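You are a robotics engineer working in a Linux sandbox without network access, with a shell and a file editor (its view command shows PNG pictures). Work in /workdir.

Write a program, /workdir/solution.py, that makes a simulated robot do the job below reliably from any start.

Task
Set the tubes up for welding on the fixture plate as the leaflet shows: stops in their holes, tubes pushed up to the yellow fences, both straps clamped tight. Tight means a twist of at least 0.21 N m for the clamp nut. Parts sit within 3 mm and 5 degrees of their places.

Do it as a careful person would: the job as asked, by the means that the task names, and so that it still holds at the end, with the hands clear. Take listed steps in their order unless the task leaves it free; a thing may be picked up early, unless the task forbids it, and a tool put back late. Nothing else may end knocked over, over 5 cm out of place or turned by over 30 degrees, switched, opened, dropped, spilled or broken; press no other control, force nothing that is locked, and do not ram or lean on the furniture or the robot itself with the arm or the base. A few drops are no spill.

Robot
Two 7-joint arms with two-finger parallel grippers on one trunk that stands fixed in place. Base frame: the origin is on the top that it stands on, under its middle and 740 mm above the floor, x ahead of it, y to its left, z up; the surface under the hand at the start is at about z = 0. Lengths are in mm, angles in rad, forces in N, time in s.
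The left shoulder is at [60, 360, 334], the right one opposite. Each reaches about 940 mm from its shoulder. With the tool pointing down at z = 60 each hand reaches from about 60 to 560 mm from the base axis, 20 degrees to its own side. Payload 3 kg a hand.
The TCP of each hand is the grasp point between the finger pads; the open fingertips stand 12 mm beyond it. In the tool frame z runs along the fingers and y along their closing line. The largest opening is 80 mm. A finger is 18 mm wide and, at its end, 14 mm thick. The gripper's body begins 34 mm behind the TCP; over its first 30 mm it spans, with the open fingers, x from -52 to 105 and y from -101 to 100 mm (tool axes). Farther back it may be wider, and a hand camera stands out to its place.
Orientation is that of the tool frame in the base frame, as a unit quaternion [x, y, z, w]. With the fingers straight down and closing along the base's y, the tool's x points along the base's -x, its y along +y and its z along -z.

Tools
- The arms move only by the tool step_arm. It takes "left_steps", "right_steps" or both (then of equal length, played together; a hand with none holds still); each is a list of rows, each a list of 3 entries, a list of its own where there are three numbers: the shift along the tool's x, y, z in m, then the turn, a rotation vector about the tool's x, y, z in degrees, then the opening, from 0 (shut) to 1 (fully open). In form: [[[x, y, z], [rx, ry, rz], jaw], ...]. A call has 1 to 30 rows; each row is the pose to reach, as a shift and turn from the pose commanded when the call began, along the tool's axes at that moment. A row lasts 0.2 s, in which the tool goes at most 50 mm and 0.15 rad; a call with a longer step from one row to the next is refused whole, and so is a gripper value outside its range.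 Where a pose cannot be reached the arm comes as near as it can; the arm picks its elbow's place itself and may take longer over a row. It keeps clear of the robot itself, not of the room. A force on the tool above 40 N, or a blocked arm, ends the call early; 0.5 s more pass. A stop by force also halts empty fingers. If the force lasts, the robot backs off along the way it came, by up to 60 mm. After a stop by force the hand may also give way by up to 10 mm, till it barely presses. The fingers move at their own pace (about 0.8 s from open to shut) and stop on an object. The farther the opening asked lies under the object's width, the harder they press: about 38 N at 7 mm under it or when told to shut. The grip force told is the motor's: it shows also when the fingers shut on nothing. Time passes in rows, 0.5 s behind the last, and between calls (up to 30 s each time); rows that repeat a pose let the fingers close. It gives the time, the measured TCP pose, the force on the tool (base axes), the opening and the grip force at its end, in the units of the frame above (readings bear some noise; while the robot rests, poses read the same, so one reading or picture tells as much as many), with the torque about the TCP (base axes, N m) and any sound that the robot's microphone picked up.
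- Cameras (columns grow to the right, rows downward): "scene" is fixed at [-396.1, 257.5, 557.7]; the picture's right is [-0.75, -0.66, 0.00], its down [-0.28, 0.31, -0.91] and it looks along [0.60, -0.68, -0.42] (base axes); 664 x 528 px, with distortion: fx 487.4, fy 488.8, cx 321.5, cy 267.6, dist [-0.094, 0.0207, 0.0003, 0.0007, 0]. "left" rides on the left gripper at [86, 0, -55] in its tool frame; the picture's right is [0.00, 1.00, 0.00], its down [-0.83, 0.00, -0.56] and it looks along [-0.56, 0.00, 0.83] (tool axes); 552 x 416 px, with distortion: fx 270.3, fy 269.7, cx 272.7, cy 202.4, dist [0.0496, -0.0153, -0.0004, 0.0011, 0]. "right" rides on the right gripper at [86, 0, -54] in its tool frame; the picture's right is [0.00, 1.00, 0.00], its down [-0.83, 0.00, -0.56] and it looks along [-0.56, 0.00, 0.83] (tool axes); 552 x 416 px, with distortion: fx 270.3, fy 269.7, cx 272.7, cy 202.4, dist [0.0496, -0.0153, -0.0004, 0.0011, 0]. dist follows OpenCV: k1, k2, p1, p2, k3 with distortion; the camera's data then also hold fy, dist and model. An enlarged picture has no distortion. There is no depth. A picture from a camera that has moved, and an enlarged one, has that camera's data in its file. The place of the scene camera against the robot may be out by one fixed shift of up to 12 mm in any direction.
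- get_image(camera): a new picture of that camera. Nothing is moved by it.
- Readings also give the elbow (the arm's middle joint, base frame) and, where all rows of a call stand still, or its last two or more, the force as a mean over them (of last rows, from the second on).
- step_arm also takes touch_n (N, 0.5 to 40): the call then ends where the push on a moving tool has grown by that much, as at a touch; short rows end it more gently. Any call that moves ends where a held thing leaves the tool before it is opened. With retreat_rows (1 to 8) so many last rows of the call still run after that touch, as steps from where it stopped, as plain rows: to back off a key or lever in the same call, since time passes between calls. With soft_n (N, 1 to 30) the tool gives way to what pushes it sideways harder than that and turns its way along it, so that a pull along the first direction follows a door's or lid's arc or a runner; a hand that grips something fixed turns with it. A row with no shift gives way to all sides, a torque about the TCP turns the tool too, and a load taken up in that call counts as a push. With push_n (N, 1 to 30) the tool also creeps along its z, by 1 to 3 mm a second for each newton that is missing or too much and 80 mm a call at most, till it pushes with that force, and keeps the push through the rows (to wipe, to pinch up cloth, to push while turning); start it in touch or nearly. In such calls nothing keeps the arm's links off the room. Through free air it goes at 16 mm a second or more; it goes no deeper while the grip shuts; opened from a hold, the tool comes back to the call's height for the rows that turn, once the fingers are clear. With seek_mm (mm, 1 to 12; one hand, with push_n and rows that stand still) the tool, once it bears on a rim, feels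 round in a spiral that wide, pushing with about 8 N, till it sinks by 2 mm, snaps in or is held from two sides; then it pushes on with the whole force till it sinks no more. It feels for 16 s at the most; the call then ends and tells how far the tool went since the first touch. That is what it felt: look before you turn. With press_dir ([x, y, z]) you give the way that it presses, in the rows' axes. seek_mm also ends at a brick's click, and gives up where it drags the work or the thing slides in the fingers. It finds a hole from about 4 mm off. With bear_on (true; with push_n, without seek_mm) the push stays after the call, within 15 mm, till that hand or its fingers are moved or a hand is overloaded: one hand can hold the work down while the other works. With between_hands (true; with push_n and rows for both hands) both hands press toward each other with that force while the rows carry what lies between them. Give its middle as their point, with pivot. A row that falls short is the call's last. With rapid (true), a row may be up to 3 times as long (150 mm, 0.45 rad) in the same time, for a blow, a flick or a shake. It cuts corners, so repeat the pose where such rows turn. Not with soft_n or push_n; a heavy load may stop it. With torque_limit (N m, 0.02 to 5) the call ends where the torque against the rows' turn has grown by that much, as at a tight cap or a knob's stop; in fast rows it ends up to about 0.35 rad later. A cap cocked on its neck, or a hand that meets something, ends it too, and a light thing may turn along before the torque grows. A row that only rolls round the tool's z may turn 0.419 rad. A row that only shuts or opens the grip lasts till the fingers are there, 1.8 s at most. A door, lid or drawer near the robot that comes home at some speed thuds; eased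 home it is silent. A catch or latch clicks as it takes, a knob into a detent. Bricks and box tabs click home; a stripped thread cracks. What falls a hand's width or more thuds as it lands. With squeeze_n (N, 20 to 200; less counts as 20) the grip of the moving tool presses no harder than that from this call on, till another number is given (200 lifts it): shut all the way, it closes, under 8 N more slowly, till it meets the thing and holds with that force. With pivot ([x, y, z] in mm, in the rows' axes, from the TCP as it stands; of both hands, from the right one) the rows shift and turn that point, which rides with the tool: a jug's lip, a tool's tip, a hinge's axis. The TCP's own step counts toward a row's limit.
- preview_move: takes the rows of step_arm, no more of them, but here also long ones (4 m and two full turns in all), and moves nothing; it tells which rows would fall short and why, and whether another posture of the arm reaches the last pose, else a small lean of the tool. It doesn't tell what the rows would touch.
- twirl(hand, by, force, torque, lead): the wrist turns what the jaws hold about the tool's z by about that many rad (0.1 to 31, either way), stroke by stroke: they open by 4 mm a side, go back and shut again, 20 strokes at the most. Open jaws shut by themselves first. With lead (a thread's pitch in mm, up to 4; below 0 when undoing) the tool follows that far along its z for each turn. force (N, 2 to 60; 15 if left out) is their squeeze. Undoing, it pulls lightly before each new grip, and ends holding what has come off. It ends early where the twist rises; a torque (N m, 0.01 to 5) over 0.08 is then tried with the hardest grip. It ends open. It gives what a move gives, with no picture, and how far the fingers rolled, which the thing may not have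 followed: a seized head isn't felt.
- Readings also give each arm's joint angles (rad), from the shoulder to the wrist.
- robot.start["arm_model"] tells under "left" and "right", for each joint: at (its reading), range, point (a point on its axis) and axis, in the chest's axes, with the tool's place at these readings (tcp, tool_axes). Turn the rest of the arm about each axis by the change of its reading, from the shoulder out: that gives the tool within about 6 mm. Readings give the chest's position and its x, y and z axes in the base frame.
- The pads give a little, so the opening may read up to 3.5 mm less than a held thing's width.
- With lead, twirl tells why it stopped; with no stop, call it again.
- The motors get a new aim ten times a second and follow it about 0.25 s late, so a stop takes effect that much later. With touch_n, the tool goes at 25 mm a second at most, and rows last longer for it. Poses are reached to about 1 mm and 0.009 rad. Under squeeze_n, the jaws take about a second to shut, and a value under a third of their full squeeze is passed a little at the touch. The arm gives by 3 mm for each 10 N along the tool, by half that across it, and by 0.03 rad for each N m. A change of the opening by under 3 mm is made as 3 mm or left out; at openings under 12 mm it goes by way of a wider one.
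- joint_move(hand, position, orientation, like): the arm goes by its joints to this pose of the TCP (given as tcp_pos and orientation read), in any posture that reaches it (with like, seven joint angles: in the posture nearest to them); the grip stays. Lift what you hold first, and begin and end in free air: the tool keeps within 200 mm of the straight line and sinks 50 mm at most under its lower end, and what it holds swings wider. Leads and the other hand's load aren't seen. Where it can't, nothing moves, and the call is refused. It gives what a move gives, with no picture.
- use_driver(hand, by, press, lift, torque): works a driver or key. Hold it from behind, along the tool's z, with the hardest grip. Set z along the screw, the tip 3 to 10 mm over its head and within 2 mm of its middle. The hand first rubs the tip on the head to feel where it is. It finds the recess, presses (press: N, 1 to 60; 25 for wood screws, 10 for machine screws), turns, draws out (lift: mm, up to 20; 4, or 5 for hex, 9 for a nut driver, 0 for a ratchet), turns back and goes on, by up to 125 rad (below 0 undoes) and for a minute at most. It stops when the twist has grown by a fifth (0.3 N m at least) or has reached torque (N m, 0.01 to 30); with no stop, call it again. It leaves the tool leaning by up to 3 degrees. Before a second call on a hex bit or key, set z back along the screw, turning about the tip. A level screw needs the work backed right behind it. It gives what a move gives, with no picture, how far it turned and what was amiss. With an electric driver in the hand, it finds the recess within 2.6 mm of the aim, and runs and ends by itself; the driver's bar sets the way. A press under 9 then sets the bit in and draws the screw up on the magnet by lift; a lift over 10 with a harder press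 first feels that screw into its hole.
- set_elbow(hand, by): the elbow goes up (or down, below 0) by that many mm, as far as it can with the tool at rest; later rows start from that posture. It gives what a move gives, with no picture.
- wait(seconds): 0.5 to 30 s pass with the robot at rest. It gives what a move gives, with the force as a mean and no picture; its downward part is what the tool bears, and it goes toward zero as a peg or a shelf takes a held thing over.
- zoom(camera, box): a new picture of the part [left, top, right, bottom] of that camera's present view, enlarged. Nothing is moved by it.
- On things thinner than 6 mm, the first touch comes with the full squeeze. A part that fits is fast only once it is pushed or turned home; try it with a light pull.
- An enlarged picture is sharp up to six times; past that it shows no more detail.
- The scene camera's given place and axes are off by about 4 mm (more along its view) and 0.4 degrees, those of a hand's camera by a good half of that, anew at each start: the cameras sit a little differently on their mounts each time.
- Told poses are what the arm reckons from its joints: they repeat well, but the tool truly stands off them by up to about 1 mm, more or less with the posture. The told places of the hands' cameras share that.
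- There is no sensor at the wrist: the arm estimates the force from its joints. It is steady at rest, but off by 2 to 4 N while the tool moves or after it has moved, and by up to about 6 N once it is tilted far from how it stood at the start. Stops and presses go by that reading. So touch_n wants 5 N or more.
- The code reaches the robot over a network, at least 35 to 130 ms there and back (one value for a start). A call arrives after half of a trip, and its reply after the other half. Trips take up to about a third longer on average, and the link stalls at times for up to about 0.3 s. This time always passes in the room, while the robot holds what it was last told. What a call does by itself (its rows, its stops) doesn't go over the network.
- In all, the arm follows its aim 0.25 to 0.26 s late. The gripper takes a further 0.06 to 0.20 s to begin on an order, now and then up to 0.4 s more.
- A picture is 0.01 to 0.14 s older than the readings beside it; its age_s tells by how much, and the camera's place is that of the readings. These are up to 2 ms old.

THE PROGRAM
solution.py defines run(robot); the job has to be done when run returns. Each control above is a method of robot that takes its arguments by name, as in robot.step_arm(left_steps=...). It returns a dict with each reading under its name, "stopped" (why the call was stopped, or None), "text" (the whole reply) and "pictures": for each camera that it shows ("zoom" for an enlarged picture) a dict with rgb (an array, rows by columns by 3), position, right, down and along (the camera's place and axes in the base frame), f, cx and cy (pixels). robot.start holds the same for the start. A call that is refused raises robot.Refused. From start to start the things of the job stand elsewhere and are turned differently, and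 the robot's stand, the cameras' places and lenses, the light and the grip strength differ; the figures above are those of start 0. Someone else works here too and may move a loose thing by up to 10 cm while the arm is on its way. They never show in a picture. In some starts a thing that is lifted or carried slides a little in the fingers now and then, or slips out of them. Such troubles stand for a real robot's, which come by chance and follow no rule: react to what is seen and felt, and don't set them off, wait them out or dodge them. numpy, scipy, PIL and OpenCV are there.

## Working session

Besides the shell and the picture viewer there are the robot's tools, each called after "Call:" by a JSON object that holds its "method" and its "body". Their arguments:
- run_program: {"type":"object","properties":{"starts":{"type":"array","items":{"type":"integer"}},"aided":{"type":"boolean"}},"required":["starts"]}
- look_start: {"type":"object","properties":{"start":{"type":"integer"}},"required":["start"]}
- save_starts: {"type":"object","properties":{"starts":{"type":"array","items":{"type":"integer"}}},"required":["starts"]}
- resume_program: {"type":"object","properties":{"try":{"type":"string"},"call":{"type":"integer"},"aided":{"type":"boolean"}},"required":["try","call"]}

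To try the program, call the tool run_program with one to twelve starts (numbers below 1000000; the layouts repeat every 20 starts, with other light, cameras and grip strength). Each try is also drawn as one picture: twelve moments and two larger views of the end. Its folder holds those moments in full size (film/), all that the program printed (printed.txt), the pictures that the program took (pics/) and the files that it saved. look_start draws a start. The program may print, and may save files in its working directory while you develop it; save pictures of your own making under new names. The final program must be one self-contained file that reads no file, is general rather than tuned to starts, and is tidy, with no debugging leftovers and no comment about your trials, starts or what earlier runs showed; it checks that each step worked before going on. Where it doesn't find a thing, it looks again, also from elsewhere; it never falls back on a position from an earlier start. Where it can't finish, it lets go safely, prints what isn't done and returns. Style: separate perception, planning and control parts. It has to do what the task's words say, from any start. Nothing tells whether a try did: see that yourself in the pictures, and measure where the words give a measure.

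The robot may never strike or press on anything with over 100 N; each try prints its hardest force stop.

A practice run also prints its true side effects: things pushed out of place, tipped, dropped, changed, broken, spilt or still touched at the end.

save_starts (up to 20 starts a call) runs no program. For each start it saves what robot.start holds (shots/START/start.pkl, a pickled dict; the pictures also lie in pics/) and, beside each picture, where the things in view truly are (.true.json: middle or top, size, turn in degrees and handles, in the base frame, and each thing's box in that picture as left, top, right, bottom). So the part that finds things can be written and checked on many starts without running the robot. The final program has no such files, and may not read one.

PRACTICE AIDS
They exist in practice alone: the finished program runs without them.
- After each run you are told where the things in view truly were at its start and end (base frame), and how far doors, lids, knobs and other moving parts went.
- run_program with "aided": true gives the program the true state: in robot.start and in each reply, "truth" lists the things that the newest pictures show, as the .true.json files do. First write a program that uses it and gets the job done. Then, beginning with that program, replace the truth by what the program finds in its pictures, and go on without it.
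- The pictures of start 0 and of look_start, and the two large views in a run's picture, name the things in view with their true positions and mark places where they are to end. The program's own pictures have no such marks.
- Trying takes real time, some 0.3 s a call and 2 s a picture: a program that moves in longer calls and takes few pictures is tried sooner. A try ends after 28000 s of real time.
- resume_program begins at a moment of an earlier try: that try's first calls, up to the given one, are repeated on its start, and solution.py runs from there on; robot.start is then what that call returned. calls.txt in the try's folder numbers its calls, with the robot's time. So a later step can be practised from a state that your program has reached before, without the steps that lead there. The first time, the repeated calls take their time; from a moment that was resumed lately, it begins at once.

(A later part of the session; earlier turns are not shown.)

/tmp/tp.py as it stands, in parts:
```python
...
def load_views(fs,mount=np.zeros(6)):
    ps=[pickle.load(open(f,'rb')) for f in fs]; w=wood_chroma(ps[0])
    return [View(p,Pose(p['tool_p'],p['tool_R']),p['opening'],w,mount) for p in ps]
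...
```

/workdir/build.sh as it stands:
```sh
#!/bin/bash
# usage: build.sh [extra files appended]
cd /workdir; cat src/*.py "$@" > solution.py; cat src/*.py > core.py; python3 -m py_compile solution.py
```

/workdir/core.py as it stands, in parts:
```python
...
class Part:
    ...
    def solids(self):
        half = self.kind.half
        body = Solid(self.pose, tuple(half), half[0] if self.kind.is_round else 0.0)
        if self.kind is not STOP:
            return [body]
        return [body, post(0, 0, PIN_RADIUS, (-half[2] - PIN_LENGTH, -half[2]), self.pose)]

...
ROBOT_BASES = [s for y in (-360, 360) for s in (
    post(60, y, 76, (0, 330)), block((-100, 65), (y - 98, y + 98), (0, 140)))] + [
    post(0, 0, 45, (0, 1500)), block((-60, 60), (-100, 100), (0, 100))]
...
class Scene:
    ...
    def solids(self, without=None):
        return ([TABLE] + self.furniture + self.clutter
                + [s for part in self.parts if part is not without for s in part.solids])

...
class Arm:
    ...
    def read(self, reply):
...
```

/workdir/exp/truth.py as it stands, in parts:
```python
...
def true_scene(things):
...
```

```bash
cd /workdir; cat src/50_handling.py src/60_control.py; cat exp/common.py exp/truth.py exp/survey.py; cat /tmp/tp.py /tmp/feas.py
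```

```text
# ======================================================================================
# Planning: grips, and the hand's ways to them
# ======================================================================================

PAD_MIDDLE = 3.0         # beyond the TCP
LEAST_ROOM = 1.2
EASY_ROOM = 6.0
STEEPEST = np.cos(np.radians(67))
PLAYS = (16.0, 10.0, 6.0)                        # by which the jaws may be wider than a part
EXITS = ((55, 0), (32, 30), (40, 0), (9, 48))    # first up, then back along the fingers


@dataclass
class Grip:
    tool: Pose               # in the part's frame
    cost: float


@dataclass
class Station:
    """A working pose of the tool, and the straight way to it from a hovering pose."""
    way: list
    opening: float
    postures: np.ndarray     # at the hovering pose
    costs: np.ndarray        # of each posture
    label: object = None

    @property
    def cost(self):
        return self.costs.min()

    @property
    def tool(self):
        return self.way[-1]

    def moved(self, motion):
        return [motion @ pose for pose in self.way]


@dataclass
class Transfer:
    part: Part
    grip: Grip
    pick: Station
    place: Station

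    @property
    def cost(self):
        return self.grip.cost + self.pick.cost + self.place.cost


def pad_pose(point, yaw, pitch):
    """The tool pose that has the middle of the pads at the point."""
    return Pose(point, tool_axes(yaw, pitch)) @ Pose((0, 0, -PAD_MIDDLE))


def lowest_tip(pitch):
    """How far the fingertips reach below the middle of the pads."""
    return 9 * (np.cos(pitch) + abs(np.sin(pitch)))


@lru_cache(None)
def grips_of(kind):
    """The ways to hold a part, the best first."""
    grips, top = [], kind.half[2]
    if kind is STOP:
        for degrees in (0, 15, -15, 28, -25, -32, 40, -38, 48, 53, 58, 62, 90, 70, 110, 135):
            for rise, cost in ((3, 0), (7, 0.8), (10, 2)) if degrees < 65 else ((0, 0),):
                lean = abs(degrees if degrees < 65 else degrees - 90)
                grips.append(Grip(pad_pose((0, 0, rise), 0, np.radians(degrees)), cost + lean / 25))
    elif kind is NUT:
        grips = [Grip(pad_pose((0, 0, 9 + gap - top), 0, 0), gap / 2 - 1) for gap in (2, 4)]
    else:
        depths = ((10, 0),) if kind is STRAP else ((17, 0), (12, 0.8), (8, 2))
        offsets = (0, 12, 24, 36) if kind is not LONG_TUBE else (0, 12, 24, 40)
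        for (depth, cost), offset, degrees in itertools.product(
                depths, sorted({*offsets, *(-s for s in offsets)}), (0, 15, -15, 30)):
            pitch = np.radians(degrees)
            point = (offset, 0, top - depth + lowest_tip(pitch))
            grips.append(Grip(pad_pose(point, 0, pitch),
                              cost + (offset / 20) ** 2 + abs(degrees) / 12))
    part = Part(kind, Pose()).solids
    palm = as_balls(PALM_POINTS)
    return sorted((g for g in grips if clearance(carried(palm, g.tool.p[None], g.tool.R[None]),
                                                 part)[0] > 5), key=lambda g: g.cost)


def between(poses, spacing):
    """Poses along the straight lines through the given ones."""
    out = [poses[0]]
    for a, b in zip(poses, poses[1:]):
        twist = a.twist_to(b)
        count = int(np.linalg.norm(twist[:3]) / spacing) + 1
        out += [a.nudged(twist * (k + 1) / count) for k in range(count)]
    return out


def load_clearance(tools, load, solids):
    return clearance(carried(load, np.array([t.p for t in tools]),
                             np.array([t.R for t in tools])), solids)


def ways_to(tool, opening, solids, load, rise=0.0):
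    """Free ways from a hovering pose to the tool pose; what is held comes down the last bit."""
    for up, back in EXITS:
        above = tool.shifted(max(up, rise) * UP)
        way = [above @ Pose((0, 0, -back)), above, tool] if back else [above, tool]
        path = between(way, 7)
        room = hand_clearance(path, opening, solids)
        if room[0] < 10 or room.min() < LEAST_ROOM:
            continue
        if hand_clearance(path, opening, ROBOT_SOLIDS).min() < 0:
            continue
        if len(load):
            room = load_clearance(between(way[:-1], 7), load, solids + ROBOT_SOLIDS[1:])
            if room[0] < 4 or room.min() < 2:
                continue
        yield way


def posture_costs(joints, room):
    return 0.6 * awkwardness(joints) + 2.0 * (1 - np.minimum(room, 30) / 30) ** 2


class Planner:
    """Finds grips and ways for the jobs of the hand among the things of a scene."""

    def __init__(self, scene):
        self.scene = scene
        self.failed = []         # tool poses that did not work out

    def doubt(self, tool):
        return sum(4.0 for other in self.failed if np.linalg.norm(other.p - tool.p) < 12
                   and np.trace(other.R.T @ tool.R) > 2.9)

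    def station(self, options, width, solids, load=NO_LOAD, rise=0.0, worst=np.inf):
        """The best of the options (tool pose, cost, label) for jaws round a part that wide."""
        options = [o for o in options if -o[0].R[2, 2] > STEEPEST and abs(o[0].R[2, 1]) < 0.2]
        if options:
            outside = hand_clearance([o[0] for o in options], width + PLAYS[-1], ROBOT_SOLIDS)
            options = [o for o, room in zip(options, outside) if room >= 0]
        ranked = []
        for narrowness, play in enumerate(PLAYS):
            if not options:
                break
            tools = [o[0] for o in options]
            room = hand_clearance(tools, width + play, solids)
            beside = hand_clearance([t.shifted(4.5 * UP) for t in tools], width + play, solids)
            for (tool, cost, label), a, b in zip(options, room, beside):
                if a >= LEAST_ROOM:
                    cost += 0.4 * narrowness + 0.6 * max(EASY_ROOM - b, 0) + self.doubt(tool)
                    ranked.append((cost, tool, width + play, label))
            options = [o for o, b in zip(options, beside) if b < EASY_ROOM]
        best, tried = None, set()
        for cost, tool, opening, label in sorted(ranked, key=lambda r: r[0]):
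            if cost >= (min(best.cost - 0.3, worst) if best else worst):
                break
            if id(tool) in tried or not len(postures_along([tool], solids)[0]):
                tried.add(id(tool))
                continue
            for detour, way in enumerate(ways_to(tool, opening, solids, load, rise)):
                tried.add(id(tool))
                joints, room = postures_along(between(way, 30), solids + ROBOT_SOLIDS)
                if len(joints):
                    costs = cost + 0.2 * detour + posture_costs(joints, room)
                    if best is None or costs.min() < best.cost:
                        best = Station(way, opening, joints, costs, label)
                    break
        return best if best and best.cost < worst else None

    def picking(self, part, grip, worst=np.inf):
        load = Part(part.kind, grip.inverse()).balls
        options = [(part.pose @ turn @ grip, 0.0, None) for turn in part.kind.turns]
        return self.station(options, part.kind.width, self.scene.solids(part), load, worst=worst)

    def placing(self, part, grip, targets, worst=np.inf):
        """Targets are pairs of a pose for the part and its cost; the label is the pose taken."""
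        load = Part(part.kind, grip.inverse()).balls
        options = [(target @ turn @ grip, cost, target @ turn)
                   for target, cost in targets for turn in part.kind.turns]
        return self.station(options, part.kind.width, self.scene.solids(part), load, 30.0, worst)

    def transfer(self, parts, targets):
        """The best way to bring one of the parts to one of the targets in a single grip."""
        best = None
        for grip in grips_of(parts[0].kind) if parts else ():
            worst = best.cost - 0.3 - grip.cost if best else np.inf
            if worst <= 0:
                break
            picks = [(part, self.picking(part, grip.tool, worst)) for part in parts]
            picks = [(part, pick) for part, pick in picks if pick]
            if picks:
                part, pick = min(picks, key=lambda pair: pair[1].cost)
                place = self.placing(part, grip.tool, targets, worst - pick.cost)
                if place:
                    best = Transfer(part, grip, pick, place)
        return best

# ======================================================================================
# Control
# ======================================================================================

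ROW_TURN = 0.13
MAX_ROWS = 30


class Arm:
    """One arm: keeps its latest readings and turns wanted poses into calls."""

    def __init__(self, robot, side):
        self.robot, self.side = robot, side
        self.read(robot.start)
        self.commanded = self.pose
        self.jaw = min(self.opening / FULL_OPENING, 1.0)

    def read(self, reply):
        name = self.side + "_"
        self.reply = reply
        self.pose = Pose(reply[name + "tcp_pos"],
                         Rotation.from_quat(reply[name + "orientation"]).as_matrix())
        self.joints = np.array(reply[name + "joint angles"], float)
        self.opening = float(reply[name + "gripper_width"])
        self.force = np.array(reply.get(name + "mean force", reply[name + "contact_force"]), float)
        self.torque = np.array(reply[name + "torque"], float)

    def rows(self, targets, step):
        """Rows that lead from the commanded pose through the targets in straight lines."""
        rows, last = [], self.commanded
        for target in targets:
            twist = last.twist_to(target)
            count = int(max(np.linalg.norm(twist[:3]) / step,
                            np.linalg.norm(twist[3:]) / ROW_TURN)) + 1
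            rows += [last.nudged(twist * (k + 1) / count) for k in range(count)]
            last = target
        return rows

    def encode(self, poses):
        twists = [self.commanded.twist_to(pose) for pose in poses]
        return {self.side + "_steps": [[(t[:3] / 1000).tolist(), np.degrees(t[3:]).tolist(),
                                        self.jaw] for t in twists]}

    def play(self, poses, **options):
        """Runs the rows; False if they were stopped or fell short."""
        for first in range(0, len(poses), MAX_ROWS):
            part = poses[first:first + MAX_ROWS]
            self.read(self.robot.step_arm(**self.encode(part), **options))
            if self.reply["stopped"] or "out of reach" in self.reply["text"]:
                self.commanded = self.pose
                return False
            self.commanded = self.pose if "push_n" in options else part[-1]
        return True

    def move(self, *targets, step=20.0, rest=0, **options):
        """Moves in straight lines, by at most step mm a row, and rests for some rows."""
        rows = self.rows(targets, step)
        return self.play(rows + rows[-1:] * rest, **options)

    def reaches(self, *targets):
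        """Asks the controller whether it could move through the targets."""
        rows = self.rows(targets, 12.0)
        rows = [rows[int(k)] for k in np.linspace(0, len(rows) - 1, min(len(rows), MAX_ROWS))]
        return "fall short" not in self.robot.preview_move(**self.encode(rows))["text"]

    def set_opening(self, opening, **options):
        self.jaw = float(np.clip(opening / FULL_OPENING, 0, 1))
        self.play([self.commanded] * 2, **options)

    def swing_to(self, joints):
        """Goes to a posture by its joints; False if that is refused or stopped."""
        tool = Postures(joints).tool()
        try:
            self.read(self.robot.joint_move(
                hand=self.side, position=tool.p.tolist(),
                orientation=Rotation.from_matrix(tool.R).as_quat().tolist(), like=joints.tolist()))
        except self.robot.Refused:
            return False
        self.commanded = self.pose if self.reply["stopped"] else tool
        return not self.reply["stopped"]


import pickle, time
np.set_printoptions(precision=2,suppress=True,linewidth=170)
def keep(name,pic,arm,reply=None):
    pic=dict(pic); pic['tool_p']=arm.pose.p; pic['tool_R']=arm.pose.R; pic['q']=arm.joints; pic['opening']=arm.opening
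    if reply is not None: pic['truth']=reply.get('truth')
    pickle.dump(pic,open(name+'.pkl','wb')); cv2.imwrite(name+'.png',pic['rgb'][:,:,::-1])
def goto(A,tools,solids,load=NO_LOAD,fold=None):
    q,r=postures_along(tools,solids)
    if fold is not None:
        m=(np.abs(q[:,4])>1.7)==fold; q,r=q[m],r[m]
    if not len(q): print('no posture',tools[0].p); return False
    cost=joint_distance(q,A.joints)*0.5+2*awkwardness(q)-np.minimum(r,40)/12
    g=q[cost.argmin()]
    path=PathFinder(solids,A.opening,load).find(A.joints,g)
    if path is None: print('no path',g); return False
    for w in path:
        if not A.swing_to(w): print('swing failed',w,A.reply['stopped']); return False
    if np.abs(A.joints-g).max()>0.15: print('posture differs',g,A.joints)
    return True
def campose(cam,yaw,pitch):
    R=tool_axes(np.radians(yaw),np.radians(pitch)); return Pose(np.array(cam,float)-R@[86,0,-55],R)
def park(robot):
    L=Arm(robot,'left'); L.move(L.pose.shifted([0,0,420-L.pose.p[2]]),Pose((380,420,420),L.pose.R),step=45); return L
def snap(robot,A,name):
    d=robot.get_image(camera='right'); keep(name,d['pictures']['right'],A,d); return d
def basic_solids(wall):
    return ROBOT_SOLIDS+[block((-500,1500),(-2000,2000),(-100,0)),block((-500,1500),(wall-500,wall),(0,2000)),block((760,1500),(-2000,2000),(0,2000))]
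def truth_of(d,name): return [t for t in d['truth'] if t['name']==name]
KIND_OF={'round stop':STOP,'long tube':LONG_TUBE,'short tube':SHORT_TUBE,'clamp strap':STRAP,'clamp nut':NUT}
def true_part(t):
    k=KIND_OF[t['name']]; c=np.array(t['centre'],float); a=np.radians(t['yaw'])
    if k is STOP:
        if t['tilt']>45:
            R=lying_axes(a+(-np.pi/2 if abs(t['yaw'])<45 else np.pi/2)); return Part(k,Pose(c+5*R[:,2],R))
        return Part(k,Pose(c+[0,0,5]))
    if k is STRAP: a+=np.pi/2
    if c[2]<15: c[2]=k.half[2]
    return Part(k,Pose(c,rot_z(a)))
def true_scene(things):
    sb=[t for t in things if t['name']=='stop block'][0]['centre']
    plate=Pose((sb[0]+105,sb[1]+400,20)); wall=sb[1]-135; back=sb[0]+490
    sc=Scene(plate)
    sc.furniture=fixture_solids(plate)+[block_solid(Pose((sb[0],sb[1],0))),block((-500,1500),(wall-500,wall),(0,2000)),block((back,1500),(-2000,2000),(0,2000))]
    for t in things:
        c=np.array(t['centre'],float)*[1,1,0]
        if 'leaflet' in t['name']: sc.furniture+=leaflet_solids(Pose(c,rot_z(np.radians(t['yaw']+90)))@Pose((-96.5,0,0)))
        elif t['name'] in KIND_OF: sc.parts.append(true_part(t))
        elif t['name']!='stop block':
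            s=np.array(t['size'])/2; sc.clutter.append(block((-s[0],s[0]),(-s[1],s[1]),(0,t['foot_top_z'][1]),Pose(c,rot_z(np.radians(t['yaw'])))))
    sc.bench=((-50,back),(wall,600))
    return sc
def run(robot):
    A=Arm(robot,'right'); park(robot)
    wall=min(A.pose.p[1]-110,-680)
    solids=basic_solids(wall)+[block((-300,900),(-2000,2000),(0,270))]
    i=0; ys=[]; things={}
    def views(vs):
        nonlocal i
        for cam,yaw,pitch in vs:
            if goto(A,[campose(cam,yaw,pitch)],solids):
                d=snap(robot,A,'s%d'%i)
                for t in d['truth']: things[t['name'],round(t['centre'][0]/8),round(t['centre'][1]/8)]=t
            i+=1
    views([((300,-400,480),0,30),((300,-480,450),-90,10),((350,-50,450),0,34),((600,-150,470),180,30)])
    ys=[t['centre'][1] for t in things.values() if t['name']=='stop block']
    wall=ys[0]-130 if ys else wall
    solids=basic_solids(wall)+[block((-300,900),(-2000,2000),(0,270))]
    views([((600,wall+480,470),180,30),((450,wall+190,420),0,34),((130,wall+190,420),0,34)])
    pickle.dump(list(things.values()),open('things.pkl','wb'))
import sys,pickle,time,glob; sys.path.insert(0,'/workdir')
from core import *
exec(open('/workdir/exp/truth.py').read())
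np.set_printoptions(precision=1,suppress=True,linewidth=170)
def load_views(fs,mount=np.zeros(6)):
    ps=[pickle.load(open(f,'rb')) for f in fs]; w=wood_chroma(ps[0])
    return [View(p,Pose(p['tool_p'],p['tool_R']),p['opening'],w,mount) for p in ps]
def draw(v,parts=(),solids=(),k=2):
    im=cv2.resize(v.rgb[:,:,::-1].clip(0,255).astype(np.uint8),None,fx=k,fy=k,interpolation=cv2.INTER_CUBIC)
    m=cv2.resize(v.open,None,fx=k,fy=k); im[(m>0.2)&(m<0.8)]=(255,0,255)
    def dots(P,c):
        for u in (v.project(P)+0.5)*k-0.5:
            if 0<=u[0]<im.shape[1]-1 and 0<=u[1]<im.shape[0]-1: im[int(u[1]+.5),int(u[0]+.5)]=c
    for p in parts: dots(part_edges(p,v.eye).points,(0,255,0))
    for s in solids:
        h=np.minimum(s.half,2000)
        for kx in range(3):
            for a,b in itertools.product((1,-1),(1,-1)):
                P=np.zeros((200,3)); P[:,kx]=np.linspace(-1,1,200); P[:,(kx+1)%3]=a; P[:,(kx+2)%3]=b; dots(s.pose(P*h),(0,255,255))
    return im
def survey(s):
    t0=time.time(); V=load_views(sorted(glob.glob(f'/workdir/data/{s}/s?.pkl'))); th=pickle.load(open(f'/workdir/data/{s}/things.pkl','rb')); T=true_scene(th)
    plate=find_plate(V); mount,plate,n=calibrate(V,plate)
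    for v in V: v.camera=v.told.nudged(mount)
    sc=Scene(plate); sc.bench=find_bench(V); blk=find_block(V,plate)
    sc.furniture=fixture_solids(plate)+wall_solids(sc.bench)+[blk]
    lf=find_leaflets(V,sc.bench,sc.furniture+ROBOT_BASES); sc.furniture+=lf; t1=time.time()
    sc.parts=find_parts(V,sc); t2=time.time()
    sc.clutter=find_clutter(V,sc.bench,sc.solids()[1:]+ROBOT_BASES)
    tl=[x for x in T.furniture if abs(x.half[2]-153)<1]
    print(s,'t %.0f %.0f %.0f'%(t1-t0,t2-t1,time.time()-t2),'plate',plate.p-T.plate.p,'wall %.0f back %.0f'%(sc.bench[1][0]-T.bench[1][0],sc.bench[0][1]-T.bench[0][1]),'blk',(blk.pose.p-T.furniture[10].pose.p)[:2],
      'leaf',[((x.pose.p-min(tl,key=lambda y:np.linalg.norm(y.pose.p-x.pose.p)).pose.p)[:2].round().tolist(),int(x.half[1]*2)) for x in lf[::2]])
    errs=[]; used=set()
    for t in T.parts:
        c=[p for p in sc.parts if p.kind is t.kind and np.linalg.norm(p.pose.p-t.pose.p)<9]
        if not c: print('   MISSING',t); continue
        used.add(c[0]); errs.append(np.linalg.norm(c[0].pose.p-t.pose.p))
        if t.kind is STOP and c[0].pose.R[:,2]@t.pose.R[:,2]<0.97: print('   AXIS',t,c[0].pose.R[:,2])
    for p in sc.parts:
        if p not in used: print('   EXTRA',p,p.pose.p[2])
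    print('   err max %.1f'%max(errs),'clutter',[(*c.pose.p[:2].round().astype(int).tolist(),*(np.array(c.half)*2).astype(int).tolist()) for c in sc.clutter if c.pose.p[1]<plate.p[1]+300])
    return V,sc
if __name__=='__main__':
    for s in sys.argv[1:]:
        V,sc=survey(s)
    cv2.imwrite('/workdir/v/t.png',np.vstack([np.hstack([draw(V[i],sc.parts,sc.furniture+sc.clutter+ROBOT_BASES) for i in r]) for r in ((0,2),(3,5))]))
import sys,pickle,time; sys.path.insert(0,'/workdir')
from core import *
exec(open('/workdir/exp/truth.py').read())
np.set_printoptions(precision=2,suppress=True,linewidth=170)
def desc(t):
    g=t.grip.tool; pitch=np.degrees(np.arctan2(-g.R[0,2],-g.R[2,2]))
    f=lambda s:'%s%.1f/%d'%('F' if abs(s.postures[s.costs.argmin()][4])>1.7 else 'n',s.cost,s.opening-t.part.kind.width)
    return '[(%d,%d) p%d x%d z%d %s %s]'%(*t.part.pose.p[:2],round(pitch),g(np.array([0,0,3.]))[0],g.p[2],f(t.pick),f(t.place))
for s in map(int,sys.argv[1:]):
    sc=true_scene(pickle.load(open(f'/workdir/data/{s}/things.pkl','rb'))); P=Planner(sc); t0=time.time(); out=[]
    steps=[(STOP,x,[(x,0)]) for x in STOP_SEATS]
    steps+=[(LONG_TUBE,FAR_TUBE_SEAT,[(FAR_TUBE_SEAT.shifted((-dx,-8,0)),0) for dx in (21,)])]
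    steps+=[(LONG_TUBE,NEAR_TUBE_SEAT,[(NEAR_TUBE_SEAT.shifted((dx,-dy,0)),dy/60) for dx in (20,30,40) for dy in (8,50,80,110)])]
    steps+=[(SHORT_TUBE,x,[(x.shifted((0,-1 if i==0 else 0,dz)),dz/2) for dz in ((0,) if i else (5,9))]) for i,x in enumerate(SHORT_TUBE_SEATS)]
    steps+=[(STRAP,x,[(x,0)]) for x in STRAP_SEATS]+[(NUT,x,[(x,0)]) for x in NUT_SEATS]
    for kind,seat,tg in steps:
        t=P.transfer(sc.loose(kind),[(sc.plate@a,c) for a,c in tg])
        if t: 
            part=t.part
            if t.cost>4 or kind is LONG_TUBE and np.linalg.norm((t.place.label.p-(sc.plate@seat).p))>45: out.append(kind.name[:5]+desc(t)+(str(t.place.label.p-(sc.plate@seat).p) if kind is LONG_TUBE else ''))
        else:
            part=sc.loose(kind)[0]; can=[int(any(P.picking(p,g.tool) for g in grips_of(kind))) for p in sc.loose(kind)]
            out.append('FAIL %s %s pickable %s seat %s'%(kind.name,[tuple(p.pose.p[:2].astype(int).tolist()) for p in sc.loose(kind)],can,seat.p[:2]))
        part.pose=sc.plate@seat; part.seat=seat
    print(s,'%.0fs'%(time.time()-t0),'\n    '.join(out),flush=True)
```

View /workdir/start0/pics/000_scene.png

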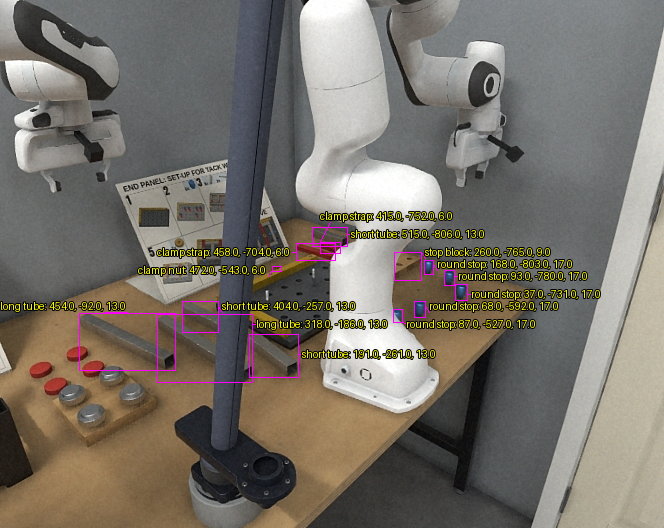

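```bash
cd /workdir; export OMP_NUM_THREADS=1 OPENBLAS_NUM_THREADS=1; mkdir -p tools; cp /tmp/tp.py /tmp/feas.py /tmp/cal.py tools/; ./build.sh; (python3 tools/tp.py 0 1 2 3 4 5 6 7 8 9 > /tmp/a.txt 2>&1 &  python3 tools/tp.py 10 11 12 13 14 15 16 17 18 19 > /tmp/b.txt 2>&1; wait); cut -c1-260 /tmp/a.txt /tmp/b.txt
```

```text
0 t 2 8 1 plate [-0.5 -0.4  0. ] wall 6 back -4 blk [-1.3  5.3] leaf [([-2.0, 656.0], 200)]
   MISSING the long tube at (318, -186)
   MISSING the short tube at (191, -261)
   MISSING the short tube at (515, -806)
   EXTRA the short tube at (562, -583) 12.500000115777361
   EXTRA the short tube at (241, 304) 12.50000000075837
   err max 4.3 clutter [(298, -186, 24, 23, 40), (363, -186, 34, 24, 40), (448, -186, 24, 23, 44), (514, -816, 132, 33, 36), (638, -449, 436, 213, 288), (619, -448, 137, 93, 288), (623, -641, 66, 54, 156), (610, -583, 54, 40, 232), (648, -355, 52, 44, 280), (6
1 t 3 8 2 plate [-1.8 -3.8  0.1] wall 2 back -4 blk [-1.5 -2.2] leaf [([-624.0, 166.0], 146)]
   MISSING the long tube at (525, -3)
   MISSING the long tube at (365, -60)
   MISSING the short tube at (398, -722)
   MISSING the stop at (340, -579)
   EXTRA the short tube at (330, 343) 12.499999965357453
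   EXTRA the stop at (336, -575) 22.000000036990993
   err max 5.6 clutter [(-78, -88, 32, 28, 280), (396, -736, 140, 28, 288), (605, -274, 271, 147, 288), (562, -498, 140, 56, 288), (605, -456, 69, 44, 68), (625, -524, 112, 70, 288), (655, -369, 66, 30, 48), (655, -272, 28, 26, 280), (703, -354, 476, 78, 288)]
2 t 3 10 2 plate [-2.5 -3.3  0. ] wall -2 back 0 blk [-3.8 -5.2] leaf []
   MISSING the long tube at (398, 6)
   MISSING the long tube at (372, -67)
   MISSING the short tube at (381, -138)
   MISSING the short tube at (99, -694)
   MISSING the stop at (421, -598)
   EXTRA the short tube at (565, -494) 12.49999986277072
   EXTRA the short tube at (330, 349) 12.500000077353478
   err max 6.9 clutter [(-43, -224, 106, 68, 288), (88, -705, 82, 25, 72), (616, -288, 275, 158, 288), (623, -338, 153, 76, 288), (633, -507, 142, 74, 288), (618, -487, 62, 44, 260), (648, -251, 26, 24, 280), (668, -384, 41, 35, 280), (709, -360, 436, 74, 288)
3 t 1 7 2 plate [-4.3 -1.5  0. ] wall 6 back -4 blk [-4.6  0.6] leaf [([-638.0, 182.0], 118)]
   MISSING the long tube at (443, 79)
   MISSING the short tube at (370, -725)
   MISSING the stop at (450, -452)
   EXTRA the long tube at (676, 266) 12.500000018578852
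   err max 4.3 clutter [(623, -304, 271, 161, 288), (575, -534, 132, 58, 156), (604, -470, 28, 26, 16), (631, -357, 132, 65, 288), (637, -580, 64, 62, 280), (623, -502, 47, 36, 52), (653, -528, 76, 32, 288), (669, -405, 56, 35, 280), (679, -359, 41, 30, 76), (
4 t 2 7 1 plate [ 0.8 -1.6  0.1] wall 6 back -6 blk [-3.   1.6] leaf [([-6.0, 714.0], 284)]
   MISSING the short tube at (484, -421)
   MISSING the short tube at (478, -823)
   MISSING the stop at (583, -907)
   EXTRA the short tube at (572, -690) 12.500000052852883
   err max 3.2 clutter [(640, -579, 473, 201, 288), (575, -771, 46, 30, 44), (578, -538, 28, 25, 36), (630, -723, 155, 76, 288), (615, -859, 48, 32, 280), (621, -627, 39, 37, 280), (664, -708, 84, 26, 288)]
5 t 1 8 1 plate [ 1.  -0.1  0. ] wall 6 back -8 blk [1.1 3.2] leaf [([-629.0, 177.0], 146)]
   MISSING the long tube at (383, 13)
   MISSING the short tube at (485, -751)
   EXTRA the short tube at (565, -504) 12.500000395721239
   EXTRA the short tube at (333, 345) 12.499999945155135
   err max 2.5 clutter [(-77, -88, 28, 26, 280), (488, -764, 140, 38, 288), (619, -286, 289, 153, 288), (608, -465, 66, 48, 280), (624, -538, 106, 73, 288), (652, -441, 26, 24, 280), (664, -375, 58, 32, 48), (702, -397, 418, 72, 288), (720, -163, 46, 36, 280)]
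6 t 3 15 4 plate [-0.7  0.1  0. ] wall 6 back -6 blk [-0.2  3.1] leaf [([-629.0, 279.0], 146), ([-13.0, 670.0], 206)]
   err max 3.2 clutter [(-77, -87, 30, 26, 280), (639, -497, 502, 202, 288), (569, -545, 26, 24, 20), (584, -760, 24, 23, 12), (607, -588, 66, 59, 280), (633, -460, 146, 47, 288), (654, -572, 24, 23, 20), (662, -514, 44, 32, 280), (671, -464, 40, 25, 88), (698
7 t 3 8 2 plate [0.2 2.6 0.1] wall 6 back 0 blk [0.1 5.2] leaf [([-3.0, -107.0], 192), ([136.0, -8.0], 168)]
   MISSING the short tube at (331, -258)
   EXTRA the short tube at (565, -625) 12.49999989914407
   err max 6.3 clutter [(606, -409, 284, 158, 288), (625, -623, 130, 77, 288), (690, -324, 122, 68, 288), (679, -346, 34, 32, 280), (713, -621, 122, 66, 288)]
8 t 2 5 2 plate [ 0.1 -2.2 -0. ] wall 4 back -6 blk [-0.   0.1] leaf [([-3.0, -109.0], 196), ([136.0, -22.0], 266)]
   MISSING the short tube at (517, -815)
   EXTRA the short tube at (560, -593) 12.499999608967643
   EXTRA the short tube at (240, 308) 12.500000005952646
   err max 4.7 clutter [(468, -824, 28, 24, 20), (621, -382, 282, 202, 288), (570, -832, 24, 23, 16), (603, -457, 144, 73, 288), (605, -585, 72, 46, 224), (620, -646, 72, 56, 156), (612, -326, 24, 23, 280), (632, -369, 47, 34, 280), (647, -500, 36, 26, 280), (
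9 t 2 5 1 plate [1.2 0.6 0.1] wall 4 back -4 blk [0.1 3.2] leaf [([-3.0, -111.0], 196)]
   MISSING the short tube at (247, -250)
   MISSING the short tube at (468, -286)
   EXTRA the short tube at (249, 313) 12.50000001201057
   err max 3.0 clutter [(647, -419, 427, 196, 288), (577, -579, 105, 49, 288), (642, -413, 161, 92, 288), (642, -564, 136, 80, 288), (671, -312, 48, 44, 280)]
10 t 1 9 1 plate [-1.5  1.3  0. ] wall 2 back -4 blk [-0.2  2.3] leaf [([-2.0, -158.0], 110)]
   MISSING the long tube at (429, 5)
   MISSING the short tube at (287, -143)
   EXTRA the short tube at (566, -568) 12.500000194950395
   EXTRA the short tube at (353, 19) 12.50000001141474
   err max 2.3 clutter [(-42, -223, 100, 70, 288), (630, -357, 266, 172, 288), (584, -644, 24, 23, 88), (614, -554, 86, 44, 288), (632, -593, 144, 71, 288), (661, -487, 45, 31, 280), (675, -443, 47, 25, 52), (710, -485, 386, 64, 288), (725, -259, 62, 34, 280)]
11 t 1 12 2 plate [ 0.9 -1.4  0. ] wall 4 back -4 blk [ 2.5 -0.3] leaf [([-24.0, 673.0], 196)]
   MISSING the short tube at (455, -244)
   EXTRA the short tube at (239, 309) 12.499999996972768
   err max 3.9 clutter [(476, -244, 24, 23, 52), (579, -621, 118, 58, 288), (646, -390, 284, 192, 288), (645, -620, 120, 74, 288), (629, -599, 50, 42, 60), (672, -522, 28, 24, 280), (705, -509, 338, 74, 288), (713, -334, 34, 30, 280)]
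12 t 3 7 1 plate [ 3.1 -0.3  0. ] wall 2 back -2 blk [3.8 1.4] leaf [([-15.0, 610.0], 108)]
   EXTRA the short tube at (334, 347) 12.499999952541616
   EXTRA the short tube at (566, -499) 12.500000033879362
   err max 5.7 clutter [(-42, -224, 96, 68, 288), (622, -278, 284, 156, 288), (630, -490, 148, 84, 288), (625, -327, 164, 79, 288), (669, -372, 45, 33, 280), (707, -347, 438, 74, 288), (711, -179, 26, 25, 280)]
13 t 3 6 1 plate [1.3 1.2 0. ] wall 6 back -4 blk [1.7 2.1] leaf [([-629.0, 284.0], 146), ([-3.0, -107.0], 200)]
   MISSING the short tube at (459, -813)
   err max 3.9 clutter [(-77, -89, 26, 26, 280), (350, -862, 24, 23, 12), (465, -831, 134, 39, 36), (642, -503, 502, 200, 288), (585, -878, 28, 26, 280), (608, -592, 68, 64, 280), (634, -460, 149, 74, 288), (659, -524, 26, 24, 72), (702, -331, 32, 30, 280)]
14 t 2 6 2 plate [0.9 0.3 0.1] wall 6 back -4 blk [1.  2.8] leaf [([-3.0, -111.0], 192)]
   MISSING the short tube at (490, -837)
   EXTRA the short tube at (570, -611) 12.50000012340203
   err max 2.6 clutter [(642, -464, 424, 200, 288), (637, -617, 122, 82, 288), (608, -558, 24, 23, 12)]
15 t 3 6 3 plate [-0.7  1.6  0. ] wall 8 back -6 blk [-0.  5.] leaf [([-0.0, -160.0], 114)]
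   EXTRA the short tube at (331, 349) 12.499999974434555
   err max 2.6 clutter [(-39, -224, 98, 68, 288), (620, -270, 285, 157, 288), (576, -496, 124, 56, 204), (635, -324, 154, 80, 288), (641, -511, 94, 70, 288), (635, -446, 90, 55, 288), (672, -364, 49, 38, 280), (709, -337, 438, 62, 288)]
16 t 2 7 2 plate [-4.8 -0.9  0. ] wall 6 back -4 blk [-5.4  2.2] leaf [([-638.0, 57.0], 146)]
   MISSING the long tube at (300, 104)
   MISSING the long tube at (347, 46)
   MISSING the short tube at (115, -78)
   err max 6.8 clutter [(292, 112, 300, 37, 72), (573, -378, 136, 58, 204), (591, -159, 274, 88, 288), (623, -231, 105, 47, 288), (669, -90, 182, 119, 288), (634, -413, 70, 60, 180), (633, -328, 93, 59, 288), (640, -262, 29, 26, 280), (673, -249, 34, 24, 280),
17 t 2 13 2 plate [-0.9  2.  -0.1] wall 8 back -6 blk [-1.2  3.9] leaf [([-1.0, 698.0], 206), ([133.0, -52.0], 112)]
   EXTRA the short tube at (239, 311) 12.500000007627932
   EXTRA the short tube at (564, -624) 12.500000281785033
   err max 1.7 clutter [(634, -420, 287, 212, 288), (574, -453, 26, 24, 32), (624, -654, 108, 76, 288), (679, -370, 34, 32, 280), (704, -649, 114, 72, 288)]
18 t 2 8 1 plate [-2.8 -2.5 -0. ] wall -4 back 2 blk [-4.1 -5. ] leaf [([-576.0, 177.0], 146), ([2.0, -114.0], 174), ([126.0, 45.0], 208), ([119.0, -172.0], 144)]
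   MISSING the long tube at (374, 4)
   MISSING the long tube at (294, -54)
   MISSING the short tube at (237, -153)
   MISSING the short tube at (423, -328)
   MISSING the stop at (345, -586)
   EXTRA the stop at (342, -583) 21.999999992831956
   EXTRA the short tube at (452, 5) 12.499999896363908
   err max 8.6 clutter [(-80, -89, 32, 30, 280), (495, -507, 118, 46, 288), (545, -278, 266, 124, 288), (531, -455, 59, 41, 32), (532, -531, 90, 36, 288), (571, -525, 118, 38, 288), (569, -438, 26, 24, 44), (651, -429, 94, 42, 288), (659, -173, 78, 44, 288)]
19 t 2 5 1 plate [-0.9 -3.2  0. ] wall 2 back -4 blk [-0.7 -1.8] leaf [([-2.0, -105.0], 200)]
   MISSING the long tube at (231, -180)
   MISSING the short tube at (293, -270)
   err max 7.4 clutter [(614, -407, 282, 152, 288), (580, -638, 124, 60, 288), (592, -434, 24, 23, 32), (626, -479, 138, 68, 288), (644, -667, 68, 62, 172), (628, -619, 46, 40, 228), (700, -478, 436, 84, 288), (675, -403, 35, 33, 280)]
```

```bash
cd /workdir; cat > tools/layouts.py <<'E'
import sys,pickle; sys.path.insert(0,'/workdir')
from core import *
exec(open('/workdir/exp/truth.py').read())
tiles=[]
for s in range(20):
    sc=true_scene(pickle.load(open(f'/workdir/data/{s}/things.pkl','rb'))); k=0.28
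    im=np.full((int(900*k),int(1400*k),3),255,np.uint8)
    def poly(so,c):
        P=so.pose(np.array(list(itertools.product((1,-1),repeat=3)))*so.half); u=np.c_[(380-P[:,1])*k,(830-P[:,0])*k]
        cv2.fillConvexPoly(im,cv2.convexHull(u.astype(np.int32)),c)
    for so in sc.furniture[::-1]+sc.clutter+ROBOT_BASES: poly(so,(200,200,200) if so in sc.furniture else (150,190,150))
    for p in sc.parts: poly(p.solids[0],{'blue':(255,0,0),'red':(0,0,255),'steel':(60,60,60),'brass':(0,190,220)}[p.kind.colour])
    cv2.putText(im,str(s),(3,20),0,0.7,(0,0,0),2); im[0]=0; im[:,0]=0; tiles.append(im)
cv2.imwrite('/workdir/v/l.png',np.vstack([np.hstack(tiles[i:i+4]) for i in range(0,20,4)]))
E
python3 tools/layouts.py
```

```text
(no output)
```

View /workdir/v/l.png

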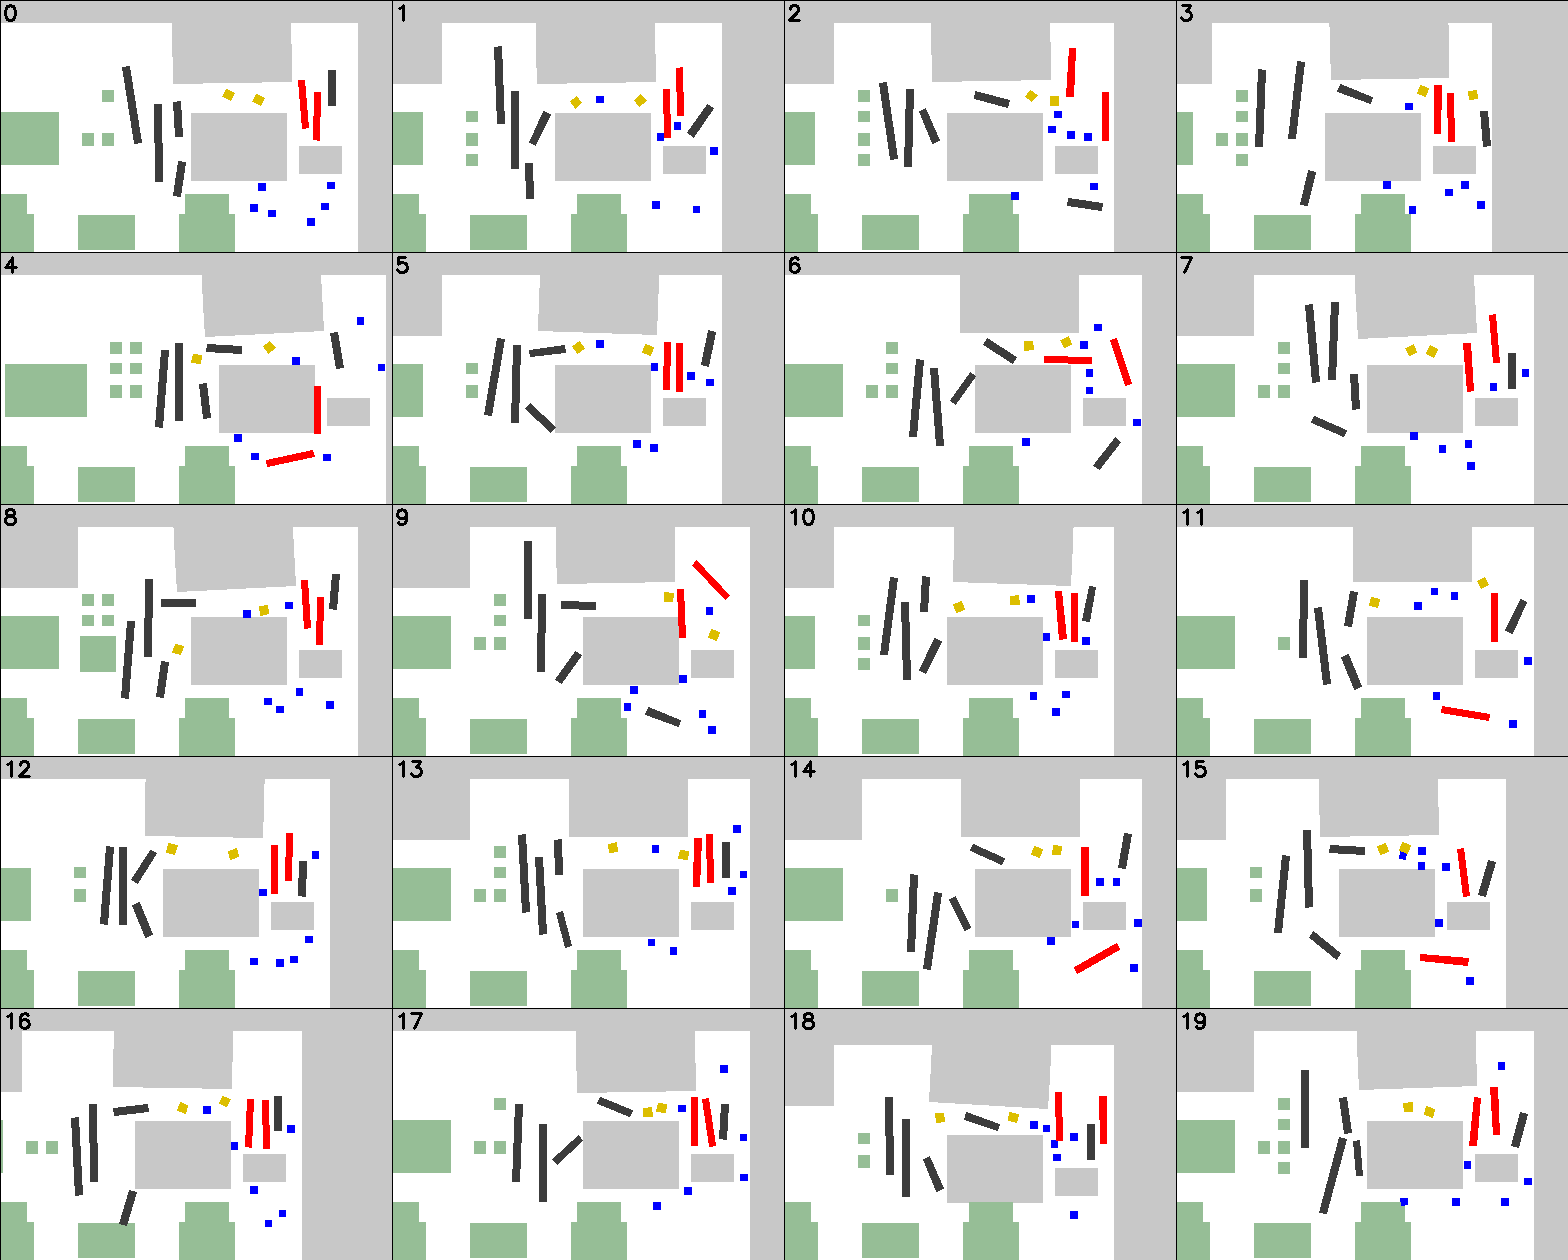

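```bash
cd /workdir; export OMP_NUM_THREADS=1 OPENBLAS_NUM_THREADS=1; cat > tools/maps.py <<'E'
import sys; sys.path.insert(0,'/workdir/tools')
from tp import *
s=sys.argv[1]; V=load_views(sorted(glob.glob(f'/workdir/data/{s}/s?.pkl')))
rows=[]
for v in [V[int(i)] for i in sys.argv[2:]]:
    c=v.colours; m=np.dstack([c['blue']+c['steel'],c['steel']+0.5*c['wood']+c['brass'],c['red']+c['wood']+c['brass']]).clip(0,1)*255
    rows.append(np.hstack([v.rgb[:,:,::-1],m]))
cv2.imwrite('/workdir/v/t.png',cv2.resize(np.vstack(rows).astype(np.uint8),None,fx=1.3,fy=1.3))
E
python3 tools/maps.py 0 0 2 5
```

```text
(no output)
```

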